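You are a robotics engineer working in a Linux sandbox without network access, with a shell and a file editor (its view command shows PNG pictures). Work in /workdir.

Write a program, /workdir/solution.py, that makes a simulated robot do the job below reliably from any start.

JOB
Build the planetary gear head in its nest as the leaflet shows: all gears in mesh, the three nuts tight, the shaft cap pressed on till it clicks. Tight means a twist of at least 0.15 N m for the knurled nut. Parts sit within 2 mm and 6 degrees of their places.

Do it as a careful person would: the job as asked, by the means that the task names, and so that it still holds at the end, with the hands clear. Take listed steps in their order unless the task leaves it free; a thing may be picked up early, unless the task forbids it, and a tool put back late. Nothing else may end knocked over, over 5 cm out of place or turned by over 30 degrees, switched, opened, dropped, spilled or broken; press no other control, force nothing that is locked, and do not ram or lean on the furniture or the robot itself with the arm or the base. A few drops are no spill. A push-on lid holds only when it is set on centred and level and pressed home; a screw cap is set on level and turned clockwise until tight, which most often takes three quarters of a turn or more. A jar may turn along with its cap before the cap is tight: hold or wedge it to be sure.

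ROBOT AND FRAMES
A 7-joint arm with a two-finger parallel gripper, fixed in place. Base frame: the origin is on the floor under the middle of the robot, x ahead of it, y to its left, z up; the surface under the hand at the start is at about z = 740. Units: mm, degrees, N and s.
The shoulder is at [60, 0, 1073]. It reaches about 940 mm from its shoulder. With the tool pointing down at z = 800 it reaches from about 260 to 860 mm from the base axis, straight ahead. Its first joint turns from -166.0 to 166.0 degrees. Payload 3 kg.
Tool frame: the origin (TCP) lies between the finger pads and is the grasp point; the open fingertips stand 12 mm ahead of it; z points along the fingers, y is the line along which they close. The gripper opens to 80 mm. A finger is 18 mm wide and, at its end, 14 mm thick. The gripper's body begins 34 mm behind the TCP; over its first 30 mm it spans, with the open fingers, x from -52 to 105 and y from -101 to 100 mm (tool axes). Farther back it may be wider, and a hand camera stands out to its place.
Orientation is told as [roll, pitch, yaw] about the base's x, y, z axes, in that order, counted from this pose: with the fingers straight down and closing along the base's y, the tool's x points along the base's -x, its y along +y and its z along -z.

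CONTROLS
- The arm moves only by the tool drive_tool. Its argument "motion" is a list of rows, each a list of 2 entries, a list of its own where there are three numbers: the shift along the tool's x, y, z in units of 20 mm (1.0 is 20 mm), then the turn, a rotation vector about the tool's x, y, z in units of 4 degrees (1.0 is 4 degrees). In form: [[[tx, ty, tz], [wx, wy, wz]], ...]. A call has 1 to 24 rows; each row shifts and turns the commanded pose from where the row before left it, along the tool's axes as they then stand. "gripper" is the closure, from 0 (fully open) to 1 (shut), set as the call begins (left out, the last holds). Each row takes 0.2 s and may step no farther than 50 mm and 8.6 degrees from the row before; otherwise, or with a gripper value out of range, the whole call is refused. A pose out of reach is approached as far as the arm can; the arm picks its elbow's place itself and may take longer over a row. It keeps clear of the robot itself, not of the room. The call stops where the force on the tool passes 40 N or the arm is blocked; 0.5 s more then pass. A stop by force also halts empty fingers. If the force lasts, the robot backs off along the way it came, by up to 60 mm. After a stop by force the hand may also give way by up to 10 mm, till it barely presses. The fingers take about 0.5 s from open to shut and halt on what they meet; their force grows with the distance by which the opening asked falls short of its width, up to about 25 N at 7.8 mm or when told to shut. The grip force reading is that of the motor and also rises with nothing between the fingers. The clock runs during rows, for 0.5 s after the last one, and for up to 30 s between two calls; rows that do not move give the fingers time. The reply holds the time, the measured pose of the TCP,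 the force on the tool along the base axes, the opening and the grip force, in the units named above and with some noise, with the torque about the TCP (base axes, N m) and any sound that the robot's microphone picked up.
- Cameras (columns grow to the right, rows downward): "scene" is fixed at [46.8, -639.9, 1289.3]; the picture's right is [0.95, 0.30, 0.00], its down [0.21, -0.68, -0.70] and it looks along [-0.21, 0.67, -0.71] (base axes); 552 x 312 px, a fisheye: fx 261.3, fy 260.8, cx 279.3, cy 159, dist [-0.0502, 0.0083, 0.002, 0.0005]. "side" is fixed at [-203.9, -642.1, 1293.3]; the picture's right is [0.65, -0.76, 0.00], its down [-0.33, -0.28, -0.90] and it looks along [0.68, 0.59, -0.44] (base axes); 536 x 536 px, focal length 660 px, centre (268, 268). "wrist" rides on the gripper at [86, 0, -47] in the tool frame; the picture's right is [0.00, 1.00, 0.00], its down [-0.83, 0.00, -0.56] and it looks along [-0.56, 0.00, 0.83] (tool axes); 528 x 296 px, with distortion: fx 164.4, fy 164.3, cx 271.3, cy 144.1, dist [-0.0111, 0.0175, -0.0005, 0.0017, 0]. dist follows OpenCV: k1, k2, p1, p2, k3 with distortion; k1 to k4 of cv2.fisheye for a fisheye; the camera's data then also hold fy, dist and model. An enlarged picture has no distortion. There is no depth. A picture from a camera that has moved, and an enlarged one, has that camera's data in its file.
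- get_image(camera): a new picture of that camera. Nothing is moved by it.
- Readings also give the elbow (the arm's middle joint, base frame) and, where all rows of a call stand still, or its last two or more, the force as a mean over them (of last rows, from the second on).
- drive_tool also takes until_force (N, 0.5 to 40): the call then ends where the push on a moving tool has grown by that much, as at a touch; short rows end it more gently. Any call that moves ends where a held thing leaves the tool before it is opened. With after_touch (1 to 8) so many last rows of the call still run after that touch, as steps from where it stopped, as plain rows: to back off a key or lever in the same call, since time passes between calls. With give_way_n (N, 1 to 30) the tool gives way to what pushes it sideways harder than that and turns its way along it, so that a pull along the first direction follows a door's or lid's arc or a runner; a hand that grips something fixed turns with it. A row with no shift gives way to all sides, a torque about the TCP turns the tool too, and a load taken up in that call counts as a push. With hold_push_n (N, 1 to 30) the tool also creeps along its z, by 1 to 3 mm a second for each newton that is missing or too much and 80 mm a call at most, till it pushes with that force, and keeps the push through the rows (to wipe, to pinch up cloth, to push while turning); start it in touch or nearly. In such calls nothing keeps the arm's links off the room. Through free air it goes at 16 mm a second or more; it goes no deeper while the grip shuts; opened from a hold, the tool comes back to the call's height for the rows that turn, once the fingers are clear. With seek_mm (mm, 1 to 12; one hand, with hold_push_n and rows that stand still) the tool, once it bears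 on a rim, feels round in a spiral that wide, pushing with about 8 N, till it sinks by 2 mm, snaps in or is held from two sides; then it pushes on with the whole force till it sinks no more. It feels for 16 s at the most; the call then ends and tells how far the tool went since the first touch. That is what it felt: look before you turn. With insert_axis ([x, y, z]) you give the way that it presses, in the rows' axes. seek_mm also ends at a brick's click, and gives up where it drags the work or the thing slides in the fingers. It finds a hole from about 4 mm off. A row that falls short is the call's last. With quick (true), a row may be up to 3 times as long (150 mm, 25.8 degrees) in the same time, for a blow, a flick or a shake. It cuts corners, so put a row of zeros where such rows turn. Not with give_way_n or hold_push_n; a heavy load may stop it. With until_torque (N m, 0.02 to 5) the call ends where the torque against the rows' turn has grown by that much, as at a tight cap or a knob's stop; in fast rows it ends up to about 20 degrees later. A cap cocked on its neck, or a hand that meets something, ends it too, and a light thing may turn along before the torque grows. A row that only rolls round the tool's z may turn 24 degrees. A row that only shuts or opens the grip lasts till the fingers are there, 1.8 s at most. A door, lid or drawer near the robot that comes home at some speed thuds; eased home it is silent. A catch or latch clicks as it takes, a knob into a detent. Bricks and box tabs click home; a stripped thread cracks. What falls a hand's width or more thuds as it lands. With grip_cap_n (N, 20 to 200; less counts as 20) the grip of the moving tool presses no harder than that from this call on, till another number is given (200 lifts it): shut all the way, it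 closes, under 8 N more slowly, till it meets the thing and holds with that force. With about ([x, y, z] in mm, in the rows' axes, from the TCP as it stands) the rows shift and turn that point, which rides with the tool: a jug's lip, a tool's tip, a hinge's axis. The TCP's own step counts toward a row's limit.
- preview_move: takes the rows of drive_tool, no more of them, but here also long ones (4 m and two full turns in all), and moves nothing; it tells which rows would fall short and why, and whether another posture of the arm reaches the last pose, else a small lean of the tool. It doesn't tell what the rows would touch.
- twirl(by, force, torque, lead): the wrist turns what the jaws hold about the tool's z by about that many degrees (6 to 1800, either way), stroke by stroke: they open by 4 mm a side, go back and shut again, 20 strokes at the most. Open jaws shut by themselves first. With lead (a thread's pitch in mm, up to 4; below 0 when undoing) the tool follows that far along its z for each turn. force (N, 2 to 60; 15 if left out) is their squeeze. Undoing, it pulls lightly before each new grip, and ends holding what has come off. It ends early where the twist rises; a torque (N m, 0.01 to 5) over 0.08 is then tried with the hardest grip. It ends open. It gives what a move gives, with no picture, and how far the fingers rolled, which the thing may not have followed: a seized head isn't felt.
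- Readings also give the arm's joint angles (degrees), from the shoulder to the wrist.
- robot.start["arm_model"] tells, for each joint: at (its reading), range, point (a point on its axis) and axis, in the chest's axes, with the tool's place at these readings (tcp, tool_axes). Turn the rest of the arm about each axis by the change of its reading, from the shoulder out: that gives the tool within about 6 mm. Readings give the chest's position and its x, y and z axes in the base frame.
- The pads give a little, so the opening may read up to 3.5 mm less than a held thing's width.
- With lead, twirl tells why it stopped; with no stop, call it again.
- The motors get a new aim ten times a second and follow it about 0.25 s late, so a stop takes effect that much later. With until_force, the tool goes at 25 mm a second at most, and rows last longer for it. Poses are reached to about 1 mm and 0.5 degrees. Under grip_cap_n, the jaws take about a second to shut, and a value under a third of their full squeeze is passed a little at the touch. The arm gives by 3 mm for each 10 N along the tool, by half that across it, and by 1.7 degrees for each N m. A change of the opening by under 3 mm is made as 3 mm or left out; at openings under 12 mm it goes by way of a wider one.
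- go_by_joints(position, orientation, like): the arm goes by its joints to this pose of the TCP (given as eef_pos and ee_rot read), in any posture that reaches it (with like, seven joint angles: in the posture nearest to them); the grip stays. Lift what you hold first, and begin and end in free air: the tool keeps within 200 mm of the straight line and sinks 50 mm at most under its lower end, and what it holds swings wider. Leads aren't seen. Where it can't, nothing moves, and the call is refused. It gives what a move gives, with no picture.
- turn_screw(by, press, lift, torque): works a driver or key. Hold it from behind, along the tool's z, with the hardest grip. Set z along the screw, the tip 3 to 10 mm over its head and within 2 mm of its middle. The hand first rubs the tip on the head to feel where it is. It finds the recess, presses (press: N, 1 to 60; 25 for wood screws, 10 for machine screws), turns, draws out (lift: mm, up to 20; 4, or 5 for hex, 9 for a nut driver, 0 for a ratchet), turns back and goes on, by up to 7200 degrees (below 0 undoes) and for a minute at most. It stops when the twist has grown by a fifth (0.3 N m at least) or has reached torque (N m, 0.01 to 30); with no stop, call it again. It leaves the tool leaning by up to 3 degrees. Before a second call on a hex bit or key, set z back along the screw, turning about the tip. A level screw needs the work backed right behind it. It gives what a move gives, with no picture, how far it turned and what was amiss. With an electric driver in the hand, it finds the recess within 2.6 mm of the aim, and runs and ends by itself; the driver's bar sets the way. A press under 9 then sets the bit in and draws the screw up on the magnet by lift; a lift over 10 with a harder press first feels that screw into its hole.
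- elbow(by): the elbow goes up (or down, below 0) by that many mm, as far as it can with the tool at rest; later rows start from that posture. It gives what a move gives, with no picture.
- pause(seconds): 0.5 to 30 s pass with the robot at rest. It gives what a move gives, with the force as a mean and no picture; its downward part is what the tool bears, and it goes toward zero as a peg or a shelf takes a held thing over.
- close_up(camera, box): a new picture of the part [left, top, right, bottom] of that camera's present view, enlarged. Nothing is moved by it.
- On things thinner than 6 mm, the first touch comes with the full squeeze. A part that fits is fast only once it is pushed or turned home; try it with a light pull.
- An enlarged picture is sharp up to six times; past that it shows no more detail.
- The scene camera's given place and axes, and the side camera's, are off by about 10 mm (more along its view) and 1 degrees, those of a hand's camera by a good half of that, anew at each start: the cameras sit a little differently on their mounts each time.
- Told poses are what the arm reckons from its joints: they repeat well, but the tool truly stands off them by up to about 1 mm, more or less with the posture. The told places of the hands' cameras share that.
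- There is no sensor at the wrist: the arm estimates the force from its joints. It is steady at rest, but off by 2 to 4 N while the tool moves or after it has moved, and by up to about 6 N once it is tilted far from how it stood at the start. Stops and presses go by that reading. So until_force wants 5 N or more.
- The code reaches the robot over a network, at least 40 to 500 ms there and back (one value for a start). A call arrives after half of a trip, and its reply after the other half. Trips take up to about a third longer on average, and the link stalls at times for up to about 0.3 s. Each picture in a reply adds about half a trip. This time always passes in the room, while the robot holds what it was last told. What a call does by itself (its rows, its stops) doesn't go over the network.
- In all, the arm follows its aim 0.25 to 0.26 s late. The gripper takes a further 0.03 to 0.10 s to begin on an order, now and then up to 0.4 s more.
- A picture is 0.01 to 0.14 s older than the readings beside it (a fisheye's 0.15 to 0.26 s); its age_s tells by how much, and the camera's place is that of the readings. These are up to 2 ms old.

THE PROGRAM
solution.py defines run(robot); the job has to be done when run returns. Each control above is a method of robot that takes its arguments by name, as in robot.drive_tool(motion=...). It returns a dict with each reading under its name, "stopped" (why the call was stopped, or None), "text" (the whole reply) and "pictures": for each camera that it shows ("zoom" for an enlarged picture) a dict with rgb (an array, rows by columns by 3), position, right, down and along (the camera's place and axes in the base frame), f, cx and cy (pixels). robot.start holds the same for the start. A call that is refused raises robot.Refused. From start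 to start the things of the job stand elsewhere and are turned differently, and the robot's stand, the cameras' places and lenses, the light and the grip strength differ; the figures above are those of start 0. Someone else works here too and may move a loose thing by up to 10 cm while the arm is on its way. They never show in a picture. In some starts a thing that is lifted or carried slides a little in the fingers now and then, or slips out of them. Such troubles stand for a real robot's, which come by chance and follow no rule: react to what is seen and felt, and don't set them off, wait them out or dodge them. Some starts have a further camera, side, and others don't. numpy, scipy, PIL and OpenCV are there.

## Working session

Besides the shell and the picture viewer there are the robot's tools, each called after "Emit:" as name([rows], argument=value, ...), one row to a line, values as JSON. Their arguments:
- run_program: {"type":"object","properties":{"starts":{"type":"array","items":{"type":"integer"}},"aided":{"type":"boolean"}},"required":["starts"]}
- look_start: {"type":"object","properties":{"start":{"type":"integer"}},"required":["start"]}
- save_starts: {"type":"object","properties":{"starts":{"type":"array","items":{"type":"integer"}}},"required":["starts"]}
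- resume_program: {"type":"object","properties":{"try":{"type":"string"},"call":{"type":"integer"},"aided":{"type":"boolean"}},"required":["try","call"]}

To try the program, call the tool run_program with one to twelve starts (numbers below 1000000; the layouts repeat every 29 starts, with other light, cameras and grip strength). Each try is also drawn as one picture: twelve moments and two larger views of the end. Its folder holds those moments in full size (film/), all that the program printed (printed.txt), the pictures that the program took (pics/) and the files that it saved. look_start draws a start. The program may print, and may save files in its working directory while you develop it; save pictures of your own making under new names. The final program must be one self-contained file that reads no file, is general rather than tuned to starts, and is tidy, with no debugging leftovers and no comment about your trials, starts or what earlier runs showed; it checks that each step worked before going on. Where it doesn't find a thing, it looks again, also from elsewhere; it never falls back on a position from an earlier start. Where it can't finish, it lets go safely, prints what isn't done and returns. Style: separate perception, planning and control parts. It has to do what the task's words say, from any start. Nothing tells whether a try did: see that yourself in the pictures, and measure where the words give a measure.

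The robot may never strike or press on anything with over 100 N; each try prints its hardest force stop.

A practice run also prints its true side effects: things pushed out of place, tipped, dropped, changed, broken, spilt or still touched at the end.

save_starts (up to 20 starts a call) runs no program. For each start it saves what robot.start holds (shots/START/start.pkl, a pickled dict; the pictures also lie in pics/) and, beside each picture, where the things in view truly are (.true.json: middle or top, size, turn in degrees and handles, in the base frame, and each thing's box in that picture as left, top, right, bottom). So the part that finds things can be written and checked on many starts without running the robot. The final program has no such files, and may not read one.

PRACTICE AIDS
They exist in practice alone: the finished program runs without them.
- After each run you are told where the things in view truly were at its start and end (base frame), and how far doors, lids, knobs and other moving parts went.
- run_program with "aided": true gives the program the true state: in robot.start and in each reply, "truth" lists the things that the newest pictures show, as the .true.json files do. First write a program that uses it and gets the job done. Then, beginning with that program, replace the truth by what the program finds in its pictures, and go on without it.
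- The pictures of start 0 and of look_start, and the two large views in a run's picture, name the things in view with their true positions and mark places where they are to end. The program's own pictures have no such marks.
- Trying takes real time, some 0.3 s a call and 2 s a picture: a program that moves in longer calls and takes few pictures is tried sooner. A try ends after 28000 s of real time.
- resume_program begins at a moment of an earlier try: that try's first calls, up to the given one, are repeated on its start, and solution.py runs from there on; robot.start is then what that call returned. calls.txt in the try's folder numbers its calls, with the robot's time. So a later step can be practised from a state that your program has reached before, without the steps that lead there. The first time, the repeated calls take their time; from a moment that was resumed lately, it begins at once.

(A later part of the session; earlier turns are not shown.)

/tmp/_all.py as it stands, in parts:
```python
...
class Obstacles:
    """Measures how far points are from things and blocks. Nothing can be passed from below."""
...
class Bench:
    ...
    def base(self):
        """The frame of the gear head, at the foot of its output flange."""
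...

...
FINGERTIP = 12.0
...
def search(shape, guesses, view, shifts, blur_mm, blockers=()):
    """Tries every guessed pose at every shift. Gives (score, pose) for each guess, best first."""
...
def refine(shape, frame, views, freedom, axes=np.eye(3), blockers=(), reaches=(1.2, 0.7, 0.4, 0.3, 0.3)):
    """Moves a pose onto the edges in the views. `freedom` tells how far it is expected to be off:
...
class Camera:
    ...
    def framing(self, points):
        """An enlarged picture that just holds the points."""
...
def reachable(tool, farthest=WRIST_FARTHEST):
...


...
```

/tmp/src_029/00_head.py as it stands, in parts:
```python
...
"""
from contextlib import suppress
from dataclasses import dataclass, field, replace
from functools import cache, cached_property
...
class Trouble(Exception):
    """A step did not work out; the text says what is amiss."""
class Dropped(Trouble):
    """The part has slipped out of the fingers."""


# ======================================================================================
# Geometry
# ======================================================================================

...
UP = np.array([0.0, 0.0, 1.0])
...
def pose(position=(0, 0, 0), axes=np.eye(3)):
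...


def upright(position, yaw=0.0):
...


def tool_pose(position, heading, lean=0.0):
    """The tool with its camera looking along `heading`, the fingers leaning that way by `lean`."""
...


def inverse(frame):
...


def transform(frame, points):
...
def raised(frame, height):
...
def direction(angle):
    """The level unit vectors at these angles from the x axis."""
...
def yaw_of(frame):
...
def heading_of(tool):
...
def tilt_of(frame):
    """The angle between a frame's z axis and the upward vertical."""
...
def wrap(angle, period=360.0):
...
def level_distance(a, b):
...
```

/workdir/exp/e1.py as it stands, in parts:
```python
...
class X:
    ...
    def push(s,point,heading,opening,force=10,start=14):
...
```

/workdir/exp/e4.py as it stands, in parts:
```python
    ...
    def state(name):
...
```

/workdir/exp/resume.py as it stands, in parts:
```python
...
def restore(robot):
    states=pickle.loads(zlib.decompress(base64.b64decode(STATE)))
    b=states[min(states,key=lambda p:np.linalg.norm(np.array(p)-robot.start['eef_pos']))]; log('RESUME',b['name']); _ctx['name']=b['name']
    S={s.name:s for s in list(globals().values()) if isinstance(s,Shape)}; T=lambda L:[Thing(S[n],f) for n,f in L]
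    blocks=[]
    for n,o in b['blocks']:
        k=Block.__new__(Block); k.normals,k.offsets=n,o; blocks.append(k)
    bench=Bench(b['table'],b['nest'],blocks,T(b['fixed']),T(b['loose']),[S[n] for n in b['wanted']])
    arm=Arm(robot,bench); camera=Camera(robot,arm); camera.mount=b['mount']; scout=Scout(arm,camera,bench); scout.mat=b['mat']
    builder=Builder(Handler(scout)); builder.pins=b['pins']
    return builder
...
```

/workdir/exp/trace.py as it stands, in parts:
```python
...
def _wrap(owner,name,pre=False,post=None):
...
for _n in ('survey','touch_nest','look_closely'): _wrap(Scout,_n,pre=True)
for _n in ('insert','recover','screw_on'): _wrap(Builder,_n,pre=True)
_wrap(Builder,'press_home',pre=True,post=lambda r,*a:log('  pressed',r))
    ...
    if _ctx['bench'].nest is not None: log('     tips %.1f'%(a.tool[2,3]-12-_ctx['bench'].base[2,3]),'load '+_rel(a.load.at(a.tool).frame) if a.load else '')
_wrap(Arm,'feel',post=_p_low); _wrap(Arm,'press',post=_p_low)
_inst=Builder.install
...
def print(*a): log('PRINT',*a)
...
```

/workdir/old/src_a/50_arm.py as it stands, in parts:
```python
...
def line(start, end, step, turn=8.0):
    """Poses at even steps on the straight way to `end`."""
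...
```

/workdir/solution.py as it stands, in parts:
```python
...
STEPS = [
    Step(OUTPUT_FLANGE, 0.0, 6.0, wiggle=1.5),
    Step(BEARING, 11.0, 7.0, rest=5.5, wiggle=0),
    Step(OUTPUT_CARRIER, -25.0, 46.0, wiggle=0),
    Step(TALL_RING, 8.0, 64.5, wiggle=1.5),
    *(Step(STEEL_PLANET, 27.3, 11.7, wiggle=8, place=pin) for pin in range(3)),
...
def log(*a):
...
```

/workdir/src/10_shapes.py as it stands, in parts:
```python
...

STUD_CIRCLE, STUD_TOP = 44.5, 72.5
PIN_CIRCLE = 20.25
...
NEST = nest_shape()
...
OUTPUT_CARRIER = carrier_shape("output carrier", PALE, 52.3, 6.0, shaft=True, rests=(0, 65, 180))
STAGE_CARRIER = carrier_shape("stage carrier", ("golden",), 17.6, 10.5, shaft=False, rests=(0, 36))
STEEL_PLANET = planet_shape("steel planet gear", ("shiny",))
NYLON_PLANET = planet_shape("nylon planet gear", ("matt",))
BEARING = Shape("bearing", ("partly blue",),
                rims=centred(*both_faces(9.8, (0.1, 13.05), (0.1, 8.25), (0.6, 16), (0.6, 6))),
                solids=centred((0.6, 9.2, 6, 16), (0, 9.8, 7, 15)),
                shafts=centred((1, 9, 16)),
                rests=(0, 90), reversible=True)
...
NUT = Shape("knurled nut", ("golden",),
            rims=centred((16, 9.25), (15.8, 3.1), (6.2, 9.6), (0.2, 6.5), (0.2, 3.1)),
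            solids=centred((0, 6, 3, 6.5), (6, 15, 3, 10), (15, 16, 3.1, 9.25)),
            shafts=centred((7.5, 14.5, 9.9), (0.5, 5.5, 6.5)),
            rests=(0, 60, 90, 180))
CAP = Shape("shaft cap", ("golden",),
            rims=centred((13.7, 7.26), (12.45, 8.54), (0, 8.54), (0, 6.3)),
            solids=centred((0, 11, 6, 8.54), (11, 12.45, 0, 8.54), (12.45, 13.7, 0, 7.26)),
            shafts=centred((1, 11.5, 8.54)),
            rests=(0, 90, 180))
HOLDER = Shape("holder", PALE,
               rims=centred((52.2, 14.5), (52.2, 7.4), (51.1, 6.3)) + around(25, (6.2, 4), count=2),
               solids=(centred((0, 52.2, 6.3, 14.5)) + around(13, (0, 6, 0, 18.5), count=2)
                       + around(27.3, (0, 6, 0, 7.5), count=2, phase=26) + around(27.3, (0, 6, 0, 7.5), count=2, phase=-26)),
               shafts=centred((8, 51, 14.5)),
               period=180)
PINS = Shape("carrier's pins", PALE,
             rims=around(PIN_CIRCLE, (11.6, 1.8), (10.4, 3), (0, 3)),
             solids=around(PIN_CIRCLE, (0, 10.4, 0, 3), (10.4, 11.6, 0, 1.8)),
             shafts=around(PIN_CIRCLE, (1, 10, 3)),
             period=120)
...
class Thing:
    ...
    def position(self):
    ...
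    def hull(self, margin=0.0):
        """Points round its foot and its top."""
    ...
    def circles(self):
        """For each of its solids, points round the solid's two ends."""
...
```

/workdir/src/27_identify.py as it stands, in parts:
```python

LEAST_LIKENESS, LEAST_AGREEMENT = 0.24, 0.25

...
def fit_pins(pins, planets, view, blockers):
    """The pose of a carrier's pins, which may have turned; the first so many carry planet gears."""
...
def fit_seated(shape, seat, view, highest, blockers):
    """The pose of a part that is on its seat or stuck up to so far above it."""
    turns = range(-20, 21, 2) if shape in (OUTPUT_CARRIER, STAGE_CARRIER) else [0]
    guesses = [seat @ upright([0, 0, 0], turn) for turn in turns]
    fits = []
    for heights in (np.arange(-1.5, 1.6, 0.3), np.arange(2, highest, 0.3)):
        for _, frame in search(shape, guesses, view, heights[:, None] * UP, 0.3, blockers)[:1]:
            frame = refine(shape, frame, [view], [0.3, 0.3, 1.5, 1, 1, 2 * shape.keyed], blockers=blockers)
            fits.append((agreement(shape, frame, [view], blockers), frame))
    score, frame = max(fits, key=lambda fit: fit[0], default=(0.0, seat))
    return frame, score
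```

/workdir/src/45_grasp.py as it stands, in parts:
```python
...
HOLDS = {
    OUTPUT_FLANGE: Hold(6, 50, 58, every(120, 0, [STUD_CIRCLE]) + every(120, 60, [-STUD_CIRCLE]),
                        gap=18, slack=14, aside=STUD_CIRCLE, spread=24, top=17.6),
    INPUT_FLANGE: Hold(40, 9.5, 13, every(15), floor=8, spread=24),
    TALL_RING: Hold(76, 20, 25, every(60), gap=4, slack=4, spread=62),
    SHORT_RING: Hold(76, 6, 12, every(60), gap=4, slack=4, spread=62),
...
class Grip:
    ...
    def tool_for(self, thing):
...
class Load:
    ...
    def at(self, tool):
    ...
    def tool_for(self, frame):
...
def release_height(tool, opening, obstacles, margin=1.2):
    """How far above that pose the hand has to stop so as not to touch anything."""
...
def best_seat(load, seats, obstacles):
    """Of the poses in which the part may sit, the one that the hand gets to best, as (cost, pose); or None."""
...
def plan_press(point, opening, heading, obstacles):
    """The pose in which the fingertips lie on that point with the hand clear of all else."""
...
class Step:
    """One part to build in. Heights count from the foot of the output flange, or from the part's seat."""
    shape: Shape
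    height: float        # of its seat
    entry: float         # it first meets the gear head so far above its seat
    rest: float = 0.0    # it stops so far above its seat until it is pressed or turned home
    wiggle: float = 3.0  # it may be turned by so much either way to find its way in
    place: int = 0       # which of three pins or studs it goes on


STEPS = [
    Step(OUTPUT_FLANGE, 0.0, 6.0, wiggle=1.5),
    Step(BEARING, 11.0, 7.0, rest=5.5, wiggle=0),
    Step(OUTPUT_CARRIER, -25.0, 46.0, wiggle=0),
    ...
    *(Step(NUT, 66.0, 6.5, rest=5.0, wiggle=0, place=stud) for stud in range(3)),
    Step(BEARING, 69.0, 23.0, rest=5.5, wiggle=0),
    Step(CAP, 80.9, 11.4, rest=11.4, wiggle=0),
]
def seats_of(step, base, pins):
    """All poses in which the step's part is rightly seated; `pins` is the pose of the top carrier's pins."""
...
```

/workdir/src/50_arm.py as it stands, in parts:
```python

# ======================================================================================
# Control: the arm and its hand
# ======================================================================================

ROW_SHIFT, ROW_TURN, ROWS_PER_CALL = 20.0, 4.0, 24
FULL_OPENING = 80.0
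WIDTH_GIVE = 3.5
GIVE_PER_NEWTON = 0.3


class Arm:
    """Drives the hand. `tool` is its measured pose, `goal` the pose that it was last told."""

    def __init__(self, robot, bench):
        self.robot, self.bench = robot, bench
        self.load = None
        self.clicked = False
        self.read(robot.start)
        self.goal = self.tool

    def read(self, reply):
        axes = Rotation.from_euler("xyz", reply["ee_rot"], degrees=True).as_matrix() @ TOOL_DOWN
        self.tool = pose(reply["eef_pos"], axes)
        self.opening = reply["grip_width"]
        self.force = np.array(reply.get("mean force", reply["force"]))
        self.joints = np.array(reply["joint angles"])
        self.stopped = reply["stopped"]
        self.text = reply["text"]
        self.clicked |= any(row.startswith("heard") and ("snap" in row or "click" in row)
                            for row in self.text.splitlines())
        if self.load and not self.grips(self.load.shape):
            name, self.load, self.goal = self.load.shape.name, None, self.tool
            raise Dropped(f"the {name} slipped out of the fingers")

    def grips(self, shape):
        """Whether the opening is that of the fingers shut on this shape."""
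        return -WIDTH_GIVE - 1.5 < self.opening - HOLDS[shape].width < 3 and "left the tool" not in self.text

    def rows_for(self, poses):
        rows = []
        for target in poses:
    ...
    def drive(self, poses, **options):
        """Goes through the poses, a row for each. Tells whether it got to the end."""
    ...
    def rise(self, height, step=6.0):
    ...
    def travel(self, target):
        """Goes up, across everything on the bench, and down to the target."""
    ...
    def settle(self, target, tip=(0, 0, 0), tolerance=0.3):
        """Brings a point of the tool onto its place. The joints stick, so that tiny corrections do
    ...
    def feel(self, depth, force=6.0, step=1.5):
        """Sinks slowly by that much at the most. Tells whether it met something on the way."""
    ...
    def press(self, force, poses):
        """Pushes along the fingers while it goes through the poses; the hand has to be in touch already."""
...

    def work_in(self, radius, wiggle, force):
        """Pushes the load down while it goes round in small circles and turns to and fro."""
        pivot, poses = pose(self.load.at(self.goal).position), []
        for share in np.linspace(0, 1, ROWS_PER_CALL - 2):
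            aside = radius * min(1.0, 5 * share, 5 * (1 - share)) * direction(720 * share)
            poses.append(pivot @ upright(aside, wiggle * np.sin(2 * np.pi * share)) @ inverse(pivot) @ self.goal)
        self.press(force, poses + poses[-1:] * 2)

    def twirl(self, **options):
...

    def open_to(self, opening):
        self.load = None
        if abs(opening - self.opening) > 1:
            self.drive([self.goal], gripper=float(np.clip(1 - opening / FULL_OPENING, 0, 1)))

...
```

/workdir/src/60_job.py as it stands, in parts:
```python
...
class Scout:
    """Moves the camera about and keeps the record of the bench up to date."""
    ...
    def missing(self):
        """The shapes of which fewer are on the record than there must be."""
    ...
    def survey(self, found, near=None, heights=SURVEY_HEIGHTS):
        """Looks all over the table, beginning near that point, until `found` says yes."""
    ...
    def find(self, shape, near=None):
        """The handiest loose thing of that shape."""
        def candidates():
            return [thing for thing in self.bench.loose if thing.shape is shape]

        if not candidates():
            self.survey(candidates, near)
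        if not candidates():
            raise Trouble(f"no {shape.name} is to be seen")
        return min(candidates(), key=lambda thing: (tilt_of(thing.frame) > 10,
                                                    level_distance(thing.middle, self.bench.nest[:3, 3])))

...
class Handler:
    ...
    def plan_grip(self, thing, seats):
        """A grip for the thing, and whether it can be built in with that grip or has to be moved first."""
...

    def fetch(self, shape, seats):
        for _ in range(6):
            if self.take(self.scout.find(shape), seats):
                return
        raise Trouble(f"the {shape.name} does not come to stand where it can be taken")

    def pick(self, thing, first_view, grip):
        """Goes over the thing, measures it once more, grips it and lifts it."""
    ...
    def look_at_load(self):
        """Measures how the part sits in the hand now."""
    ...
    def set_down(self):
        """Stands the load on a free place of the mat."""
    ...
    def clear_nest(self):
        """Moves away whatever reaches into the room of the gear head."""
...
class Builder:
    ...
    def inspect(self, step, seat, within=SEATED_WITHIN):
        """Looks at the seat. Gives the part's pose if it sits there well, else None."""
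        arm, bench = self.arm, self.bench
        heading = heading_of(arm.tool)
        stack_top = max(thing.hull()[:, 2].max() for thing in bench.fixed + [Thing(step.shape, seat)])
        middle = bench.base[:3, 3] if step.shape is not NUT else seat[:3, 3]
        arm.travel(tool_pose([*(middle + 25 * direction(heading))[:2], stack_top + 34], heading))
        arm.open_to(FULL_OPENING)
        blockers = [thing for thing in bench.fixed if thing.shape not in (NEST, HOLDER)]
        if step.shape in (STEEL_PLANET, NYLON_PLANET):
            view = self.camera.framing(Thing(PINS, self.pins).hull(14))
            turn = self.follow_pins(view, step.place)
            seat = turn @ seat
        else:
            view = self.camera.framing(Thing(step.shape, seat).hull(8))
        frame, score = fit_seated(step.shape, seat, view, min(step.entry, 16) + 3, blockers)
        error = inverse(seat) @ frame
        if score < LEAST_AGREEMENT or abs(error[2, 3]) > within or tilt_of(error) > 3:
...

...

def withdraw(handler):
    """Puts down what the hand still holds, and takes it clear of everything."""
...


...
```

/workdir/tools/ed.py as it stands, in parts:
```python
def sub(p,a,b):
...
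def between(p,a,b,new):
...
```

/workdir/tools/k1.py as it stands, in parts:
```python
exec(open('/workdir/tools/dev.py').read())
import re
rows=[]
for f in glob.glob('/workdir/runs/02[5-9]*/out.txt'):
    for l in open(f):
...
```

```bash
cd /workdir; cp -r src old/src_b; python3 - <<'EOF'
exec(open('tools/ed.py').read())
sub('00_head.py','from contextlib import suppress\n','import re\nfrom contextlib import suppress\n')
sub('00_head.py','''    """The part has slipped out of the fingers."""
''','''    """The part has slipped out of the fingers."""


class Lost(Trouble):
    """A thing is nowhere to be seen, so that it is no use to try again."""
''')
sub('27_identify.py','LEAST_LIKENESS, LEAST_AGREEMENT = 0.24, 0.25','LEAST_LIKENESS, LEAST_AGREEMENT, PLAIN_AGREEMENT = 0.24, 0.25, 0.55')
sub('27_identify.py','''            frame = refine(shape, frame, [view], [0.3, 0.3, 1.5, 1, 1, 2 * shape.keyed], blockers=blockers)''','''            frame = refine(shape, frame, [view], [0.4, 0.4, 1.5, 1, 1, 2 * shape.keyed], blockers=blockers)''')
sub('10_shapes.py','STUD_CIRCLE, STUD_TOP = 44.5, 72.5','STUD_CIRCLE, STUD_TOP, STUD_PITCH = 44.5, 72.5, 1.0\nUPPER_HUB_TOP = 76.0')
# steps
sub('45_grasp.py','''    place: int = 0       # which of three pins or studs it goes on
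''','''    place: int = 0       # which of three pins or studs it goes on
    push_fit: bool = False
''')
sub('45_grasp.py','Step(BEARING, 11.0, 7.0, rest=5.5, wiggle=0),','Step(BEARING, 11.0, 7.0, rest=5.5, wiggle=0, push_fit=True),')
sub('45_grasp.py','''    Step(BEARING, 69.0, 23.0, rest=5.5, wiggle=0),
    Step(CAP, 80.9, 11.4, rest=11.4, wiggle=0),''','''    Step(BEARING, 69.0, 23.0, rest=19.7, wiggle=0, push_fit=True),
    Step(CAP, 80.9, 11.4, rest=10.0, wiggle=0, push_fit=True),''')
# arm
sub('50_arm.py','ROW_SHIFT, ROW_TURN, ROWS_PER_CALL = 20.0, 4.0, 24','ROW_SHIFT, ROW_TURN, ROW_ROLL, ROWS_PER_CALL = 20.0, 4.0, 23.9, 24')
between('50_arm.py','    def work_in(','    def open_to(','''    def work_in(self, point, radius, wiggle, force):
        """Pushes down while that point goes round in small circles and the hand turns to and fro about it."""
        pivot, poses = pose(point), []
        for share in np.linspace(0, 1, ROWS_PER_CALL - 2):
            aside = radius * min(1.0, 5 * share, 5 * (1 - share)) * direction(720 * share)
            poses.append(pivot @ upright(aside, wiggle * np.sin(2 * np.pi * share)) @ inverse(pivot) @ self.goal)
        self.press(force, poses + poses[-1:] * 2)

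    def roll(self, start, angle, sink=0.0, shut=False):
        """Goes to `start`, rolls about the fingers there, clockwise, and then sinks by so much."""
        count = int(np.ceil(max(1, abs(angle) / ROW_ROLL)))
        poses = [self.goal] * shut + line(self.goal, start, 4.0)
        poses += [start @ upright([0, 0, 0], angle * share) for share in np.arange(1, count + 1) / count]
        self.drive(poses + [raised(poses[-1], -sink)], **({"gripper": 1.0} if shut else {}))

    def tighten(self):
        """Turns what is between the fingers until they slip with their hardest grip.
        Gives the twist that was felt then, or None."""
        self.read(self.robot.twirl(by=600, lead=0.1, torque=0.3, force=25))
        self.goal = self.tool
        felt = re.search(r"(\\d\\.\\d+) N m", self.stopped or "")
        return felt and float(felt[1])

''')
sub('60_job.py','''            raise Trouble(f"no {shape.name} is to be seen")''','''            raise Lost(f"no {shape.name} is to be seen")''')
between('60_job.py','''# ======================================================================================
# The job: building the gear head''','def withdraw(','''# ======================================================================================
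# The job: screwing a nut on
# ======================================================================================

class NutRunner:
    """Turns a nut down its stud in long strokes. The fingertips stay above the hub, which is in their way."""
    WRIST_BACK, STROKE = -190.0, 290.0
    TIPS_TURNING, TIPS_RETURNING = UPPER_HUB_TOP + 2.8, UPPER_HUB_TOP + 5.0
    LAST_BIT, TIGHT = 0.55, 0.15

    def __init__(self, arm, camera, bench, seat):
        self.arm, self.camera, self.bench, self.seat = arm, camera, bench, seat

    def over_stud(self, tips):
        height = self.bench.base[2, 3] + tips + FINGERTIP
        return tool_pose([*self.seat[:2, 3], height], heading_of(self.arm.goal))

    def gap(self):
        """How far the nut is above its seat, as seen between the open fingers."""
        self.arm.open_to(HOLDS[NUT].width + HOLDS[NUT].slack)
        view = self.camera.framing(Thing(NUT, raised(self.seat, 3)).hull(8))
        frame, score = fit_seated(NUT, self.seat, view, 9, [])
        if score < LEAST_AGREEMENT:
            raise Trouble("the nut is not seen on its stud")
        return frame[2, 3] - self.seat[2, 3]

    def stroke(self, angle, sink):
        arm = self.arm
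        sag = np.clip(arm.goal[2, 3] - arm.tool[2, 3], -0.7, 0.7)
        arm.roll(raised(arm.goal, sag - sink), angle, shut=True)
        if not arm.grips(NUT):
            raise Trouble("the nut is not between the fingers")

    def find_thread(self):
        """Turns the nut backwards on the stud's tip, and then forwards under a light push."""
        self.stroke(self.WRIST_BACK - self.arm.joints[6], 0.5)
        self.stroke(self.STROKE, 1.2)

    def run_down(self):
        arm, before = self.arm, np.inf
        for _ in range(14):
            gap = self.gap()
            if gap > max(4.5, before - 0.3):
                self.find_thread()
                before = np.inf
                continue
            tips = self.TIPS_TURNING + max(0.0, gap - 4.3)
            arm.roll(self.over_stud(self.TIPS_RETURNING), self.WRIST_BACK - arm.joints[6], self.TIPS_RETURNING - tips)
            if gap < self.LAST_BIT + 0.35:
                return
            self.stroke(min(self.STROKE, 360 * (gap - self.LAST_BIT) / STUD_PITCH), 0.8)
            before = gap
        raise Trouble("the nut does not run down its stud")

    def screw_on(self):
        """Begins with the nut in the fingers on its stud's tip, or with it on the stud and the hand above it."""
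        if self.arm.load:
            self.find_thread()
        else:
            self.arm.travel(self.over_stud(STUD_TOP + NUT.height + 6))
            self.arm.open_to(HOLDS[NUT].width + HOLDS[NUT].slack)
            self.arm.settle(self.over_stud(self.TIPS_RETURNING), tolerance=0.6)
        self.run_down()
        twist = self.arm.tighten()
        if self.gap() > 1.0:
            raise Trouble("the nut has stopped short of its seat")
        if twist and twist < self.TIGHT:
            raise Trouble(f"the fingers slip on the nut at {twist} N m")


# ======================================================================================
# The job: building the gear head
# ======================================================================================

class Builder:
    """Carries out the steps of the leaflet and checks each of them."""
    ATTEMPTS = 8
    SEEN_WITHIN, FELT_WITHIN = 2.6, 1.4
    LIGHT_PUSH, FIRM_PUSH = 13, 28

    def __init__(self, handler):
        self.handler, self.scout = handler, handler.scout
        self.arm, self.camera, self.bench = handler.arm, handler.camera, handler.bench
        self.pins = None
        self.stage = []    # the top carrier and the planet gears on it
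        self.seat = None   # the seat that the present part has been brought to

    def install(self, step):
        """Builds the step's part in. After a trouble it goes on from wherever the part is then."""
        self.seat, trouble = None, None
        for _ in range(self.ATTEMPTS):
            try:
                if trouble:
                    self.recover(step, trouble)
                if self.seat is None:
                    self.bring(step)
                self.finish(step)
                return
            except Lost:
                raise
            except Trouble as new_trouble:
                trouble = new_trouble
                print(f"Trying again, as {trouble}.")
        raise Trouble(f"the {step.shape.name} did not go in")

    def recover(self, step, trouble):
        """Gets the hand free and finds the part again, on its seat or on the table."""
        arm, place = self.arm, self.arm.tool[:3, 3]
        if arm.load:
            self.seat = None
            self.handler.set_down()
            return
        if self.seat is not None:
            least = PLAIN_AGREEMENT if isinstance(trouble, Dropped) else LEAST_AGREEMENT
            if level_distance(place, self.seat[:3, 3]) < 110 and self.locate(step)[1] > least:
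                return
            self.seat = None
        arm.travel(raised(arm.goal, 10))
        self.scout.survey(lambda: step.shape not in self.scout.missing(), place, Scout.SURVEY_HEIGHTS[:1])

    def seats(self, step):
        return seats_of(step, self.bench.base, self.pins)

    def bring(self, step):
        self.handler.clear_nest()
        self.handler.fetch(step.shape, self.seats(step))
        self.insert(step)

    def insert(self, step):
        """Lowers the load into its seat, as far as it can go while it is held."""
        arm, load, hold = self.arm, self.arm.load, HOLDS[step.shape]
        choice = best_seat(load, self.seats(step), self.bench.obstacles())
        if choice is None:
            raise Trouble(f"the {step.shape.name} is not held so that it can be built in")
        self.seat = seat = choice[1]

        def height():
            return load.at(arm.tool).position[2] - seat[2, 3]

        for _ in range(2):
            arm.travel(raised(load.tool_for(seat), step.entry + 10))
            self.handler.look_at_load()
            target = load.tool_for(seat)
            lowest = max(step.rest, release_height(target, hold.width + hold.slack, self.bench.obstacles()))
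            arm.settle(raised(target, step.entry + 2.5), load.grasp[:3, 3])
            for radius in (0.8, 1.5, 2.3, None):
                arm.feel(height() - lowest + 2, 7.0)
                if height() > lowest + 1.2 and radius:
                    arm.work_in(load.at(arm.goal).position, radius, step.wiggle, 8)
                if height() <= lowest + 1.2:
                    return
            arm.rise(step.entry + 4 - height(), 3.0)
        raise Trouble(f"the {step.shape.name} does not slide into its place")

    def finish(self, step):
        """Gets the part that is on its seat all the way home, lets it go and makes sure that it sits well."""
        if step.shape is NUT:
            NutRunner(self.arm, self.camera, self.bench, self.seat).screw_on()
        if step.push_fit and self.arm.load:
            self.arm.clicked = False
            self.arm.press(self.LIGHT_PUSH, [self.arm.goal] * 8)
        if self.arm.load or step.shape is NUT:
            self.release(step.shape)
        if step.push_fit and not self.press_home(step, self.FIRM_PUSH):
            raise Trouble(f"the {step.shape.name} is not pressed home")
        frame, score, view = self.locate(step)
        if not self.sits_well(frame, score) and step.shape is not NUT:
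            self.press_home(step, self.LIGHT_PUSH)
            frame, score, view = self.locate(step)
        if self.sits_well(frame, score):
            self.record(step, upright(self.seat[:3, 3], yaw_of(frame)), view)
            return
        if score > LEAST_AGREEMENT and step.shape is not NUT:
            self.seat = None
            self.handler.take_off(Thing(step.shape, frame), view)
        raise Trouble(f"the {step.shape.name} is not seen in its seat")

    def release(self, shape):
        self.arm.open_to(HOLDS[shape].width + HOLDS[shape].slack)
        self.arm.rise(max(shape.height, 20), 4.0)

    def press_home(self, step, force):
        """Presses on the part with the fingertips, in wider and wider circles. Tells whether it goes home."""
        arm, hold = self.arm, HOLDS[step.shape]
        top = transform(self.seat, (hold.top or step.shape.height) * UP)
        obstacles = Obstacles(self.bench.fixed + [Thing(step.shape, self.seat)], self.bench.blocks)
        tool = plan_press(top, hold.spread, heading_of(arm.tool), obstacles)
        above = step.entry + 5
        arm.travel(raised(tool, max(above, self.bench.base[2, 3] + STUD_TOP + 5 - top[2])))
        arm.open_to(hold.spread)
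        arm.settle(raised(tool, above), tolerance=0.6)
        arm.feel(above + 3)
        for radius in (0.0, 1.2, 2.0, 2.6):
            arm.work_in(top, radius, step.wiggle * bool(radius), force)
            home = arm.tool[2, 3] - tool[2, 3] < self.FELT_WITHIN and (arm.clicked or step.shape is not CAP)
            if home:
                break
        arm.press(3, [arm.goal] * 5)
        arm.rise(25, 4.0)
        return home

    def sits_well(self, frame, score):
        error = inverse(self.seat) @ frame
        return score > LEAST_AGREEMENT and abs(error[2, 3]) < self.SEEN_WITHIN and tilt_of(error) < 3

    def locate(self, step):
        """Looks for the part on its seat, from other sides too unless it plainly sits well.
        Gives its pose, how well that agrees with the picture, and the picture."""
        bench, looks = self.bench, []
        top = max(thing.top for thing in bench.fixed + [Thing(step.shape, raised(self.seat, step.entry))])
        middle = self.seat[:3, 3] if step.shape is NUT else bench.base[:3, 3]
        for heading in heading_of(self.arm.tool) + np.array([0, 120, -120]):
            tool = tool_pose([*(middle + 25 * direction(heading))[:2], top + 22], heading)
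            if reachable(tool) or not looks:
                self.arm.travel(tool)
                looks.append(self.look_at_seat(step))
                if looks[-1][1] > PLAIN_AGREEMENT and self.sits_well(*looks[-1][:2]):
                    break
        return max(looks, key=lambda look: look[1] + 0.15 * self.sits_well(*look[:2]))

    def look_at_seat(self, step):
        self.arm.open_to(FULL_OPENING)
        if step.shape in (STEEL_PLANET, NYLON_PLANET):
            view = self.camera.framing(Thing(PINS, self.pins).hull(14))
            self.seat = self.follow_pins(view, step.place) @ self.seat
        else:
            view = self.camera.framing(Thing(step.shape, self.seat).hull(8))
        blockers = [thing for thing in self.bench.fixed if thing.shape not in (NEST, HOLDER)]
        return *fit_seated(step.shape, self.seat, view, step.entry + 3, blockers), view

    def follow_pins(self, view, planets):
        """Measures how the top carrier stands now, and turns it so on the record. Gives the motion."""
        blockers = [thing for thing in self.bench.fixed[1:] if thing not in self.stage]
        pins = fit_pins(self.pins, planets, view, blockers)
        turn, self.pins = pins @ inverse(self.pins), pins
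        for thing in self.stage:
            thing.frame = turn @ thing.frame
        return turn

    def record(self, step, frame, view):
        bench, thing = self.bench, Thing(step.shape, frame)
        if step.shape in (OUTPUT_CARRIER, STAGE_CARRIER):
            yaw = yaw_of(bench.base) + wrap(yaw_of(inverse(bench.base) @ frame), 120)
            self.stage, self.pins = [], upright(transform(frame, HOLDS[step.shape].top * UP), yaw)
            self.follow_pins(view, 0)
        if step.shape in (OUTPUT_CARRIER, STAGE_CARRIER, STEEL_PLANET, NYLON_PLANET):
            self.stage.append(thing)
        bench.fixed.append(thing)
        bench.wanted.remove(step.shape)


''')
sub('60_job.py','''    def fetch(self, shape, seats):''','''    def take_off(self, thing, view):
        """Takes up a part that is stuck on the gear head."""
        self.bench.loose.append(thing)
        try:
            self.pick(thing, view, self.plan_grip(thing, [])[0])
        finally:
            self.bench.loose = [other for other in self.bench.loose if other is not thing]

    def fetch(self, shape, seats):''')
EOF
grep -n 'stack_top\|top + 22' src/60_job.py
```

```text
514:            tool = tool_pose([*(middle + 25 * direction(heading))[:2], top + 22], heading)
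```

```bash
cd /workdir; python3 - <<'EOF'
exec(open('tools/ed.py').read())
sub('60_job.py','''        top = max(thing.top for thing in bench.fixed + [Thing(step.shape, raised(self.seat, step.entry))])
''','''        part = Thing(step.shape, raised(self.seat, max(0, step.entry - 14)))
        top = max(thing.top for thing in bench.fixed + [part])
''')
sub('60_job.py','top + 22]','top + 34]')
sub('60_job.py','if self.gap() > 1.0:','if self.gap() > 1.5:')
sub('50_arm.py','by=600,','by=1000,')
sub('exp/trace.py',"for _n in ('insert','recover','screw_on'): _wrap(Builder,_n,pre=True)","for _n in ('insert','recover','finish'): _wrap(Builder,_n,pre=True)\n_wrap(Handler,'take_off',pre=True); _wrap(Arm,'tighten',post=lambda r,*a:log('  TWIST',r))")
sub('exp/trace.py',"_wrap(Arm,'feel',post=_p_low)","TORQUE=False; _wrap(Arm,'feel',post=_p_low)")
sub('tools/state.py',"name=a)","name=a,extra=extra)")
sub('exp/resume.py',"_ctx['name']=b['name']","_ctx['name']=b['name']; _ctx['state']=b")
EOF
python3 tools/state.py /tmp/st.pkl 31:21:670:seated 31:17:534:seated
cat > exp/n3.py <<'EOF'
def script(b):
    b.seat=_ctx['state']['extra'][1]; b.finish(STEPS[-2])
    if ':17:' in _ctx['name']: b.install(STEPS[-1]); b.install(STEPS[-5])
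EOF
python3 tools/build.py exp/trace.py /tmp/st.pkl exp/resume.py exp/n3.py "Builder.ATTEMPTS=2"; python3 -m pyflakes solution.py 2>&1 | head
```

```text
31:21:670:seated [578.1, 17.8, 900.2] loose ['knurled nut', 'knurled nut', 'knurled nut', 'shaft cap'] wanted ['knurled nut', 'knurled nut', 'knurled nut', 'bearing', 'shaft cap']
31:17:534:seated [476.2, 69.5, 901.6] loose ['knurled nut', 'shaft cap', 'knurled nut', 'knurled nut'] wanted ['knurled nut', 'knurled nut', 'knurled nut', 'bearing', 'shaft cap']
built 2525 lines
python3.13: No module named pyflakes
```

Emit:
resume_program(try="runs/031_start17", call=534)

```text
start 17: the program ran to its end; ended at 1131 s after 112 calls; force stops 0; side effects: none; picture: runs/034_start17/film.png
truly, at the start (base frame, mm): output flange middle [429.0, 174.0, 776.0], turned -172.0 degrees; gear head bearing middle [388.0, 362.0, 745.0], turned -15.0 degrees; gear head bearing middle [512.0, 571.0, 745.0], turned 24.0 degrees; output carrier middle [638.0, 92.0, 772.0], turned 42.0 degrees; stage carrier middle [350.0, -3.0, 755.0], turned 112.0 degrees; tall ring gear middle [499.0, 407.0, 755.0], turned 143.0 degrees; short ring gear middle [622.0, -42.0, 749.0], turned 88.0 degrees; steel planet gear middle [619.0, 199.0, 746.0], turned -139.0 degrees; steel planet gear middle [633.0, 407.0, 746.0], turned -5.0 degrees; steel planet gear middle [816.0, 443.0, 746.0], turned 146.0 degrees; nylon planet gear middle [367.0, -181.0, 746.0], turned -22.0 degrees; nylon planet gear middle [362.0, -243.0, 746.0], turned 37.0 degrees; nylon planet gear middle [494.0, -181.0, 746.0], turned 165.0 degrees; input pinion middle [539.0, 129.0, 763.0], turned -60.0 degrees; input flange middle [604.0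, -196.0, 749.0], turned -77.0 degrees; knurled nut middle [402.0, -104.0, 748.0], turned -24.0 degrees
truly, at the end (base frame, mm): output flange middle [456.0, 56.0, 810.0], turned 120.0 degrees; gear head bearing middle [460.0, 50.0, 790.0], turned -46.0 degrees; gear head bearing middle [459.0, 50.0, 850.0], turned 75.0 degrees; output carrier middle [460.0, 50.0, 781.0], turned 52.0 degrees; stage carrier middle [460.0, 50.0, 816.0], turned 22.0 degrees; tall ring gear middle [456.0, 56.0, 797.0], turned 120.0 degrees; short ring gear middle [456.0, 56.0, 823.0], turned 120.0 degrees; steel planet gear middle [480.0, 47.0, 807.0], turned 85.0 degrees; steel planet gear middle [452.0, 69.0, 807.0], turned 16.0 degrees; steel planet gear middle [447.0, 34.0, 807.0], turned 107.0 degrees; nylon planet gear middle [463.0, 70.0, 825.0], turned 118.0 degrees; nylon planet gear middle [441.0, 42.0, 825.0], turned 166.0 degrees; nylon planet gear middle [476.0, 37.0, 825.0], turned -102.0 degrees; input pinion middle [460.0, 50.0, 843.0], turned -53.0 degrees; input flange middle [467.0, 50.0, 841.0], turned 0.0 degrees; knurled nut middle [504.0, 49.0, 848.0], turned 76.0 degrees
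```

Emit:
resume_program(try="runs/031_start21", call=670)

```text
start 21: the program ran to its end; ended at 1228 s after 15 calls; force stops 0; side effects: none; picture: runs/035_start21/film.png
truly, at the start (base frame, mm): output flange middle [427.0, -66.0, 776.0], turned -139.0 degrees; gear head bearing middle [512.0, 96.0, 745.0], turned -168.0 degrees; gear head bearing middle [542.0, 222.0, 745.0], turned 163.0 degrees; output carrier middle [777.0, 406.0, 772.0], turned -65.0 degrees; stage carrier middle [643.0, 75.0, 755.0], turned -104.0 degrees; tall ring gear middle [662.0, 243.0, 755.0], turned 153.0 degrees; short ring gear middle [493.0, -356.0, 749.0], turned -136.0 degrees; steel planet gear middle [413.0, 227.0, 746.0], turned -46.0 degrees; steel planet gear middle [456.0, 73.0, 746.0], turned 171.0 degrees; steel planet gear middle [671.0, 410.0, 746.0], turned 162.0 degrees; nylon planet gear middle [857.0, -194.0, 746.0], turned 19.0 degrees; nylon planet gear middle [483.0, -188.0, 746.0], turned 52.0 degrees; nylon planet gear middle [808.0, -417.0, 746.0], turned -87.0 degrees; input pinion middle [657.0, -456.0, 763.0], turned -144.0 degrees; input flange middle [643.0, -316.0, 749.0], turned 149.0 degrees; knurled nut middle [615.0, -211.0, 748.0], turned 105.0 degrees
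truly, at the end (base frame, mm): output flange middle [557.0, -6.0, 810.0], turned -120.0 degrees; gear head bearing middle [560.0, 0.0, 848.0], turned 132.0 degrees; tall ring gear middle [557.0, 6.0, 797.0], turned 120.0 degrees; short ring gear middle [557.0, -6.0, 822.0], turned -120.0 degrees; input pinion middle [560.0, 0.0, 842.0], turned -115.0 degrees; input flange middle [557.0, 6.0, 841.0], turned 120.0 degrees; knurled nut middle [615.0, -211.0, 748.0], turned 105.0 degrees; knurled nut middle [530.0, -80.0, 748.0], turned -97.0 degrees; knurled nut middle [676.0, -98.0, 748.0], turned 120.0 degrees; shaft cap middle [506.0, -454.0, 747.0], turned 149.0 degrees
```

```bash
cd /workdir; for r in 034_start17 035_start21; do grep -v -E '^    \.|shot|identify|plan|measure|patches' runs/$r/out.txt | grep -v -E 'gripp=0.65|n1[0-9] gripp=1' | sed -E 's/stopped in row ([0-9]+): the force.*/TOUCH/' | cut -c1-150 | head -90; done
```

```text
RESUME 31:17:534:seated
> finish bearing/0
> press_home bearing/0 28
   #4 drive n1 gripp=0.812 t887 [460.9 49.7 892.7] [0.1 -0.2 50.1] F[-1 0 1] w15.1 g0 J3=6 J7=-44 Tz=-0.02 
   #6 drive n21 until=6 t892 [461.8 49.7 872.5] [0.0 -0.3 50.1] F[0 0 2] w15.1 g0 J3=6 J7=-44 Tz=-0.15 TOUCH
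     tips 86.0 
   #7 drive n24 hold_=28 t897 [461.8 49.7 871.3] [-0.3 -0.7 50.1] F[-6 -2 27] w15.1 g0 J3=6 J7=-44 Tz=-0.14 
     tips 84.8 
   #8 drive n24 hold_=28 t902 [461.5 49.4 865.3] [0.0 -0.2 50.1] F[-6 -6 29] w15.1 g0 J3=6 J7=-43 Tz=-0.08 
     tips 78.8 
   #9 drive n5 hold_=3 t904 [460.3 49.8 865.6] [0.1 -0.2 50.1] F[-1 -2 6] w15.1 g0 J3=6 J7=-44 Tz=-0.10 
     tips 79.1 
  pressed True
   #13 drive n1 gripp=0 t909 [476.9 69.3 902.1] [0.1 -0.2 50.2] F[0 0 0] w79.8 g0 J3=8 J7=-42 Tz=-0.31 
  seated bearing [0.18 0.03 0.71] yaw 0.0 tilt 0.3 score 0.85
==== STEP shaft cap/0 call 14 real 1030
   #15 drive n1 gripp=0.662 t910 [476.9 69.3 902.1] [0.1 -0.2 50.2] F[0 0 0] w26.8 g0 J3=8 J7=-42 Tz=-0.31 
> look_closely shaft cap [702.45 -435.31 740.50] yaw -0.0 tilt 0.0 15.00
> pick shaft cap [702.22 -435.28 740.50] yaw -0.0 tilt 0.0 view grip(15.0, 0.0) lean 0 gap 10
   #25 drive n4 until=8 t929 [701.8 -435.8 756.5] [0.1 -0.3 15.0] F[-1 -1 1] w26.8 g0 J3=-8 J7=-53 Tz=-0.15 
     tips -30.0 
   #26 drive n1 gripp=1 t930 [701.8 -435.8 756.5] [0.1 -0.3 15.0] F[-1 -1 1] w15.9 g41 J3=-8 J7=-53 Tz=-0.15 
  shut [-0.5   0.36 15.58] change [-0.11  0.37  0.  ] [ 0. -0. -0.] score 0.76 
> insert shaft cap/0
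  held shaft cap [-0.58 -0.05 15.43] change [-0.07 -0.41 -0.15] [ 0. -0. -0.] score 0.77 
   #38 drive n4 until=7 t949 [460.6 49.9 880.3] [0.0 -0.7 50.2] F[0 2 4] w15.9 g41 J3=4 J7=-44 Tz=-0.23 
     tips 93.8 load [0.48 0.42 90.38] yaw 35.2 tilt 0.4
> finish shaft cap/0
   #39 drive n8 hold_=13 t951 [461.4 50.0 872.3] [-0.2 -0.8 50.2] F[-1 0 8] w15.9 g41 J3=4 J7=-44 Tz=0.09 
     tips 85.8 load [1.34 0.51 82.38] yaw 35.2 tilt 0.6
   #40 drive n1 gripp=0.688 t953 [461.2 50.1 872.7] [-0.2 -0.8 50.2] F[1 0 2] w25.0 g0 J3=4 J7=-44 Tz=-0.15 
> press_home shaft cap/0 28
   #45 drive n1 gripp=1 t958 [460.6 50.1 897.2] [0.0 -0.1 50.2] F[0 -1 -1] w0.0 g32 J3=4 J7=-44 Tz=-0.31 
   #47 drive n13 until=6 t962 [460.8 49.9 883.1] [0.0 -0.1 50.2] F[0 0 -1] w0.0 g32 J3=4 J7=-44 Tz=-0.32 TOUCH
     tips 96.6 
   #48 drive n24 hold_=28 t968 [461.5 50.0 880.9] [-0.3 -0.3 50.2] F[-8 -2 27] w0.0 g32 J3=4 J7=-43 Tz=-0.37 heard: snap
     tips 94.4 
   #49 drive n5 hold_=3 t969 [460.6 50.0 881.7] [-0.1 -0.2 50.2] F[-1 0 6] w0.0 g32 J3=4 J7=-44 Tz=-0.41 
     tips 95.2 
  pressed True
   #53 drive n1 gripp=0 t975 [476.1 69.2 903.4] [0.0 -0.1 50.2] F[0 0 0] w80.1 g0 J3=5 J7=-41 Tz=-0.12 
  seated shaft cap [0.10 -0.11 1.58] yaw -0.0 tilt 0.2 score 0.84
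==== STEP knurled nut/0 call 54 real 1204
   #55 drive n1 gripp=0.625 t976 [476.1 69.2 903.4] [0.0 -0.1 50.2] F[0 0 0] w30.4 g0 J3=5 J7=-41 Tz=-0.11 
> look_closely knurled nut [402.79 -104.11 740.50] yaw -0.0 tilt 0.0 30.00
> pick knurled nut [403.32 -104.18 740.50] yaw 0.0 tilt 0.0 view grip(30.0, 0.0) lean 0 gap 10
   #64 drive n4 until=8 t989 [403.8 -104.7 760.9] [-0.1 0.0 30.2] F[0 -1 1] w30.4 g0 J3=-1 J7=-53 Tz=-0.03 
     tips -25.6 
   #65 drive n1 gripp=1 t990 [403.8 -104.8 760.9] [-0.1 0.0 30.2] F[0 -1 1] w18.7 g41 J3=-1 J7=-53 Tz=-0.13 
  shut [ 0.29 -0.1  20.79] change [ 0.27 -0.12  0.  ] [-0. -0.  0.] score 0.83 
> insert knurled nut/0
  held knurled nut [ 0.28  0.05 20.85] change [-0.01  0.15  0.06] [-0.01 -0.07  0.  ] score 0.93 
   #76 drive n5 until=7 t1007 [505.7 50.1 866.6] [-0.1 -0.2 40.2] F[-2 0 2] w18.7 g41 J3=4 J7=-33 Tz=-0.07 TOUCH
     tips 80.1 load [44.88 -0.07 71.25] yaw 10.0 tilt 0.3
> finish knurled nut/0
  seated knurled nut [0.60 -0.24 4.92] yaw -0.0 tilt 0.2 score 0.88
  seated knurled nut [0.69 -0.25 3.78] yaw -0.0 tilt 0.2 score 0.85
  seated knurled nut [0.55 -0.18 3.31] yaw -0.0 tilt 0.2 score 0.86
  seated knurled nut [0.70 -0.27 2.15] yaw -0.0 tilt 0.2 score 0.83
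  seated knurled nut [0.58 -0.24 1.56] yaw -0.0 tilt 0.2 score 0.86
  seated knurled nut [0.53 -0.26 0.81] yaw -0.0 tilt 0.2 score 0.87
   #102 twirl n0 by=1e+03 lead=0.1 torqu=0.3 force=25 t1117 [505.0 49.4 865.9] [0.0 -0.4 -86.5] F[-1 -2 0] w30.2 g0 J3=-7 J7=93 Tz=-0.22 fingers rolle
  TWIST None
  seated knurled nut [-0.06 -0.08 -0.13] yaw 0.0 tilt 0.2 score 0.87
   #108 drive n1 gripp=0 t1123 [505.5 25.4 902.8] [0.1 0.0 -86.5] F[0 1 1] w80.1 g0 J3=-9 J7=90 Tz=-0.26 
  seated knurled nut [-0.22 -0.04 0.49] yaw 0.0 tilt 0.2 score 0.80
END real 2016 cpu 6
RESUME 31:21:670:seated
> finish bearing/0
> press_home bearing/0 28
   #4 drive n1 gripp=0.812 t1205 [560.1 0.9 893.3] [0.0 0.0 45.1] F[3 -1 0] w14.9 g0 J3=5 J7=-44 Tz=-0.01 
   #6 drive n21 until=6 t1210 [560.8 0.9 871.4] [0.0 -0.1 45.1] F[2 -1 1] w14.9 g0 J3=5 J7=-44 Tz=-0.01 TOUCH
     tips 84.9 
   #7 drive n24 hold_=28 t1215 [561.3 0.9 865.4] [-0.1 -0.1 45.1] F[-3 -1 26] w15.1 g1 J3=5 J7=-44 Tz=0.07 
     tips 78.9 
   #8 drive n5 hold_=3 t1217 [560.1 0.9 865.5] [-0.1 -0.1 45.1] F[3 -1 6] w15.1 g0 J3=5 J7=-44 Tz=0.01 
     tips 79.0 
  pressed True
   #12 drive n1 gripp=0 t1222 [577.7 18.1 901.9] [0.0 0.0 45.1] F[1 -2 -1] w79.6 g0 J3=6 J7=-42 Tz=-0.07 
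  seated bearing [-0.07 0.05 0.33] yaw -0.0 tilt 0.1 score 0.88
END real 420 cpu 2
```

```bash
cd /workdir; grep -i twirl runs/034_start17/out.txt | cut -c1-1200; grep -n "def tighten" -A32 src/50_arm.py
```

```text
   #102 twirl n0 by=1e+03 lead=0.1 torqu=0.3 force=25 t1117 [505.0 49.4 865.9] [0.0 -0.4 -86.5] F[-1 -2 0] w30.2 g0 J3=-7 J7=93 Tz=-0.22 fingers rolled: 1000.0 | strokes: 6
146:    def tighten(self):
147-        """Turns what is between the fingers until they slip with their hardest grip.
148-        Gives the twist that was felt then, or None."""
149-        self.read(self.robot.twirl(by=1000, lead=0.1, torque=0.3, force=25))
150-        self.goal = self.tool
151-        felt = re.search(r"(\d\.\d+) N m", self.stopped or "")
152-        return felt and float(felt[1])
153-
154-    def open_to(self, opening):
155-        self.load = None
156-        if abs(opening - self.opening) > 1:
157-            self.drive([self.goal], gripper=float(np.clip(1 - opening / FULL_OPENING, 0, 1)))
158-
159-    def shut(self):
160-        self.drive([self.goal], gripper=1.0)
```

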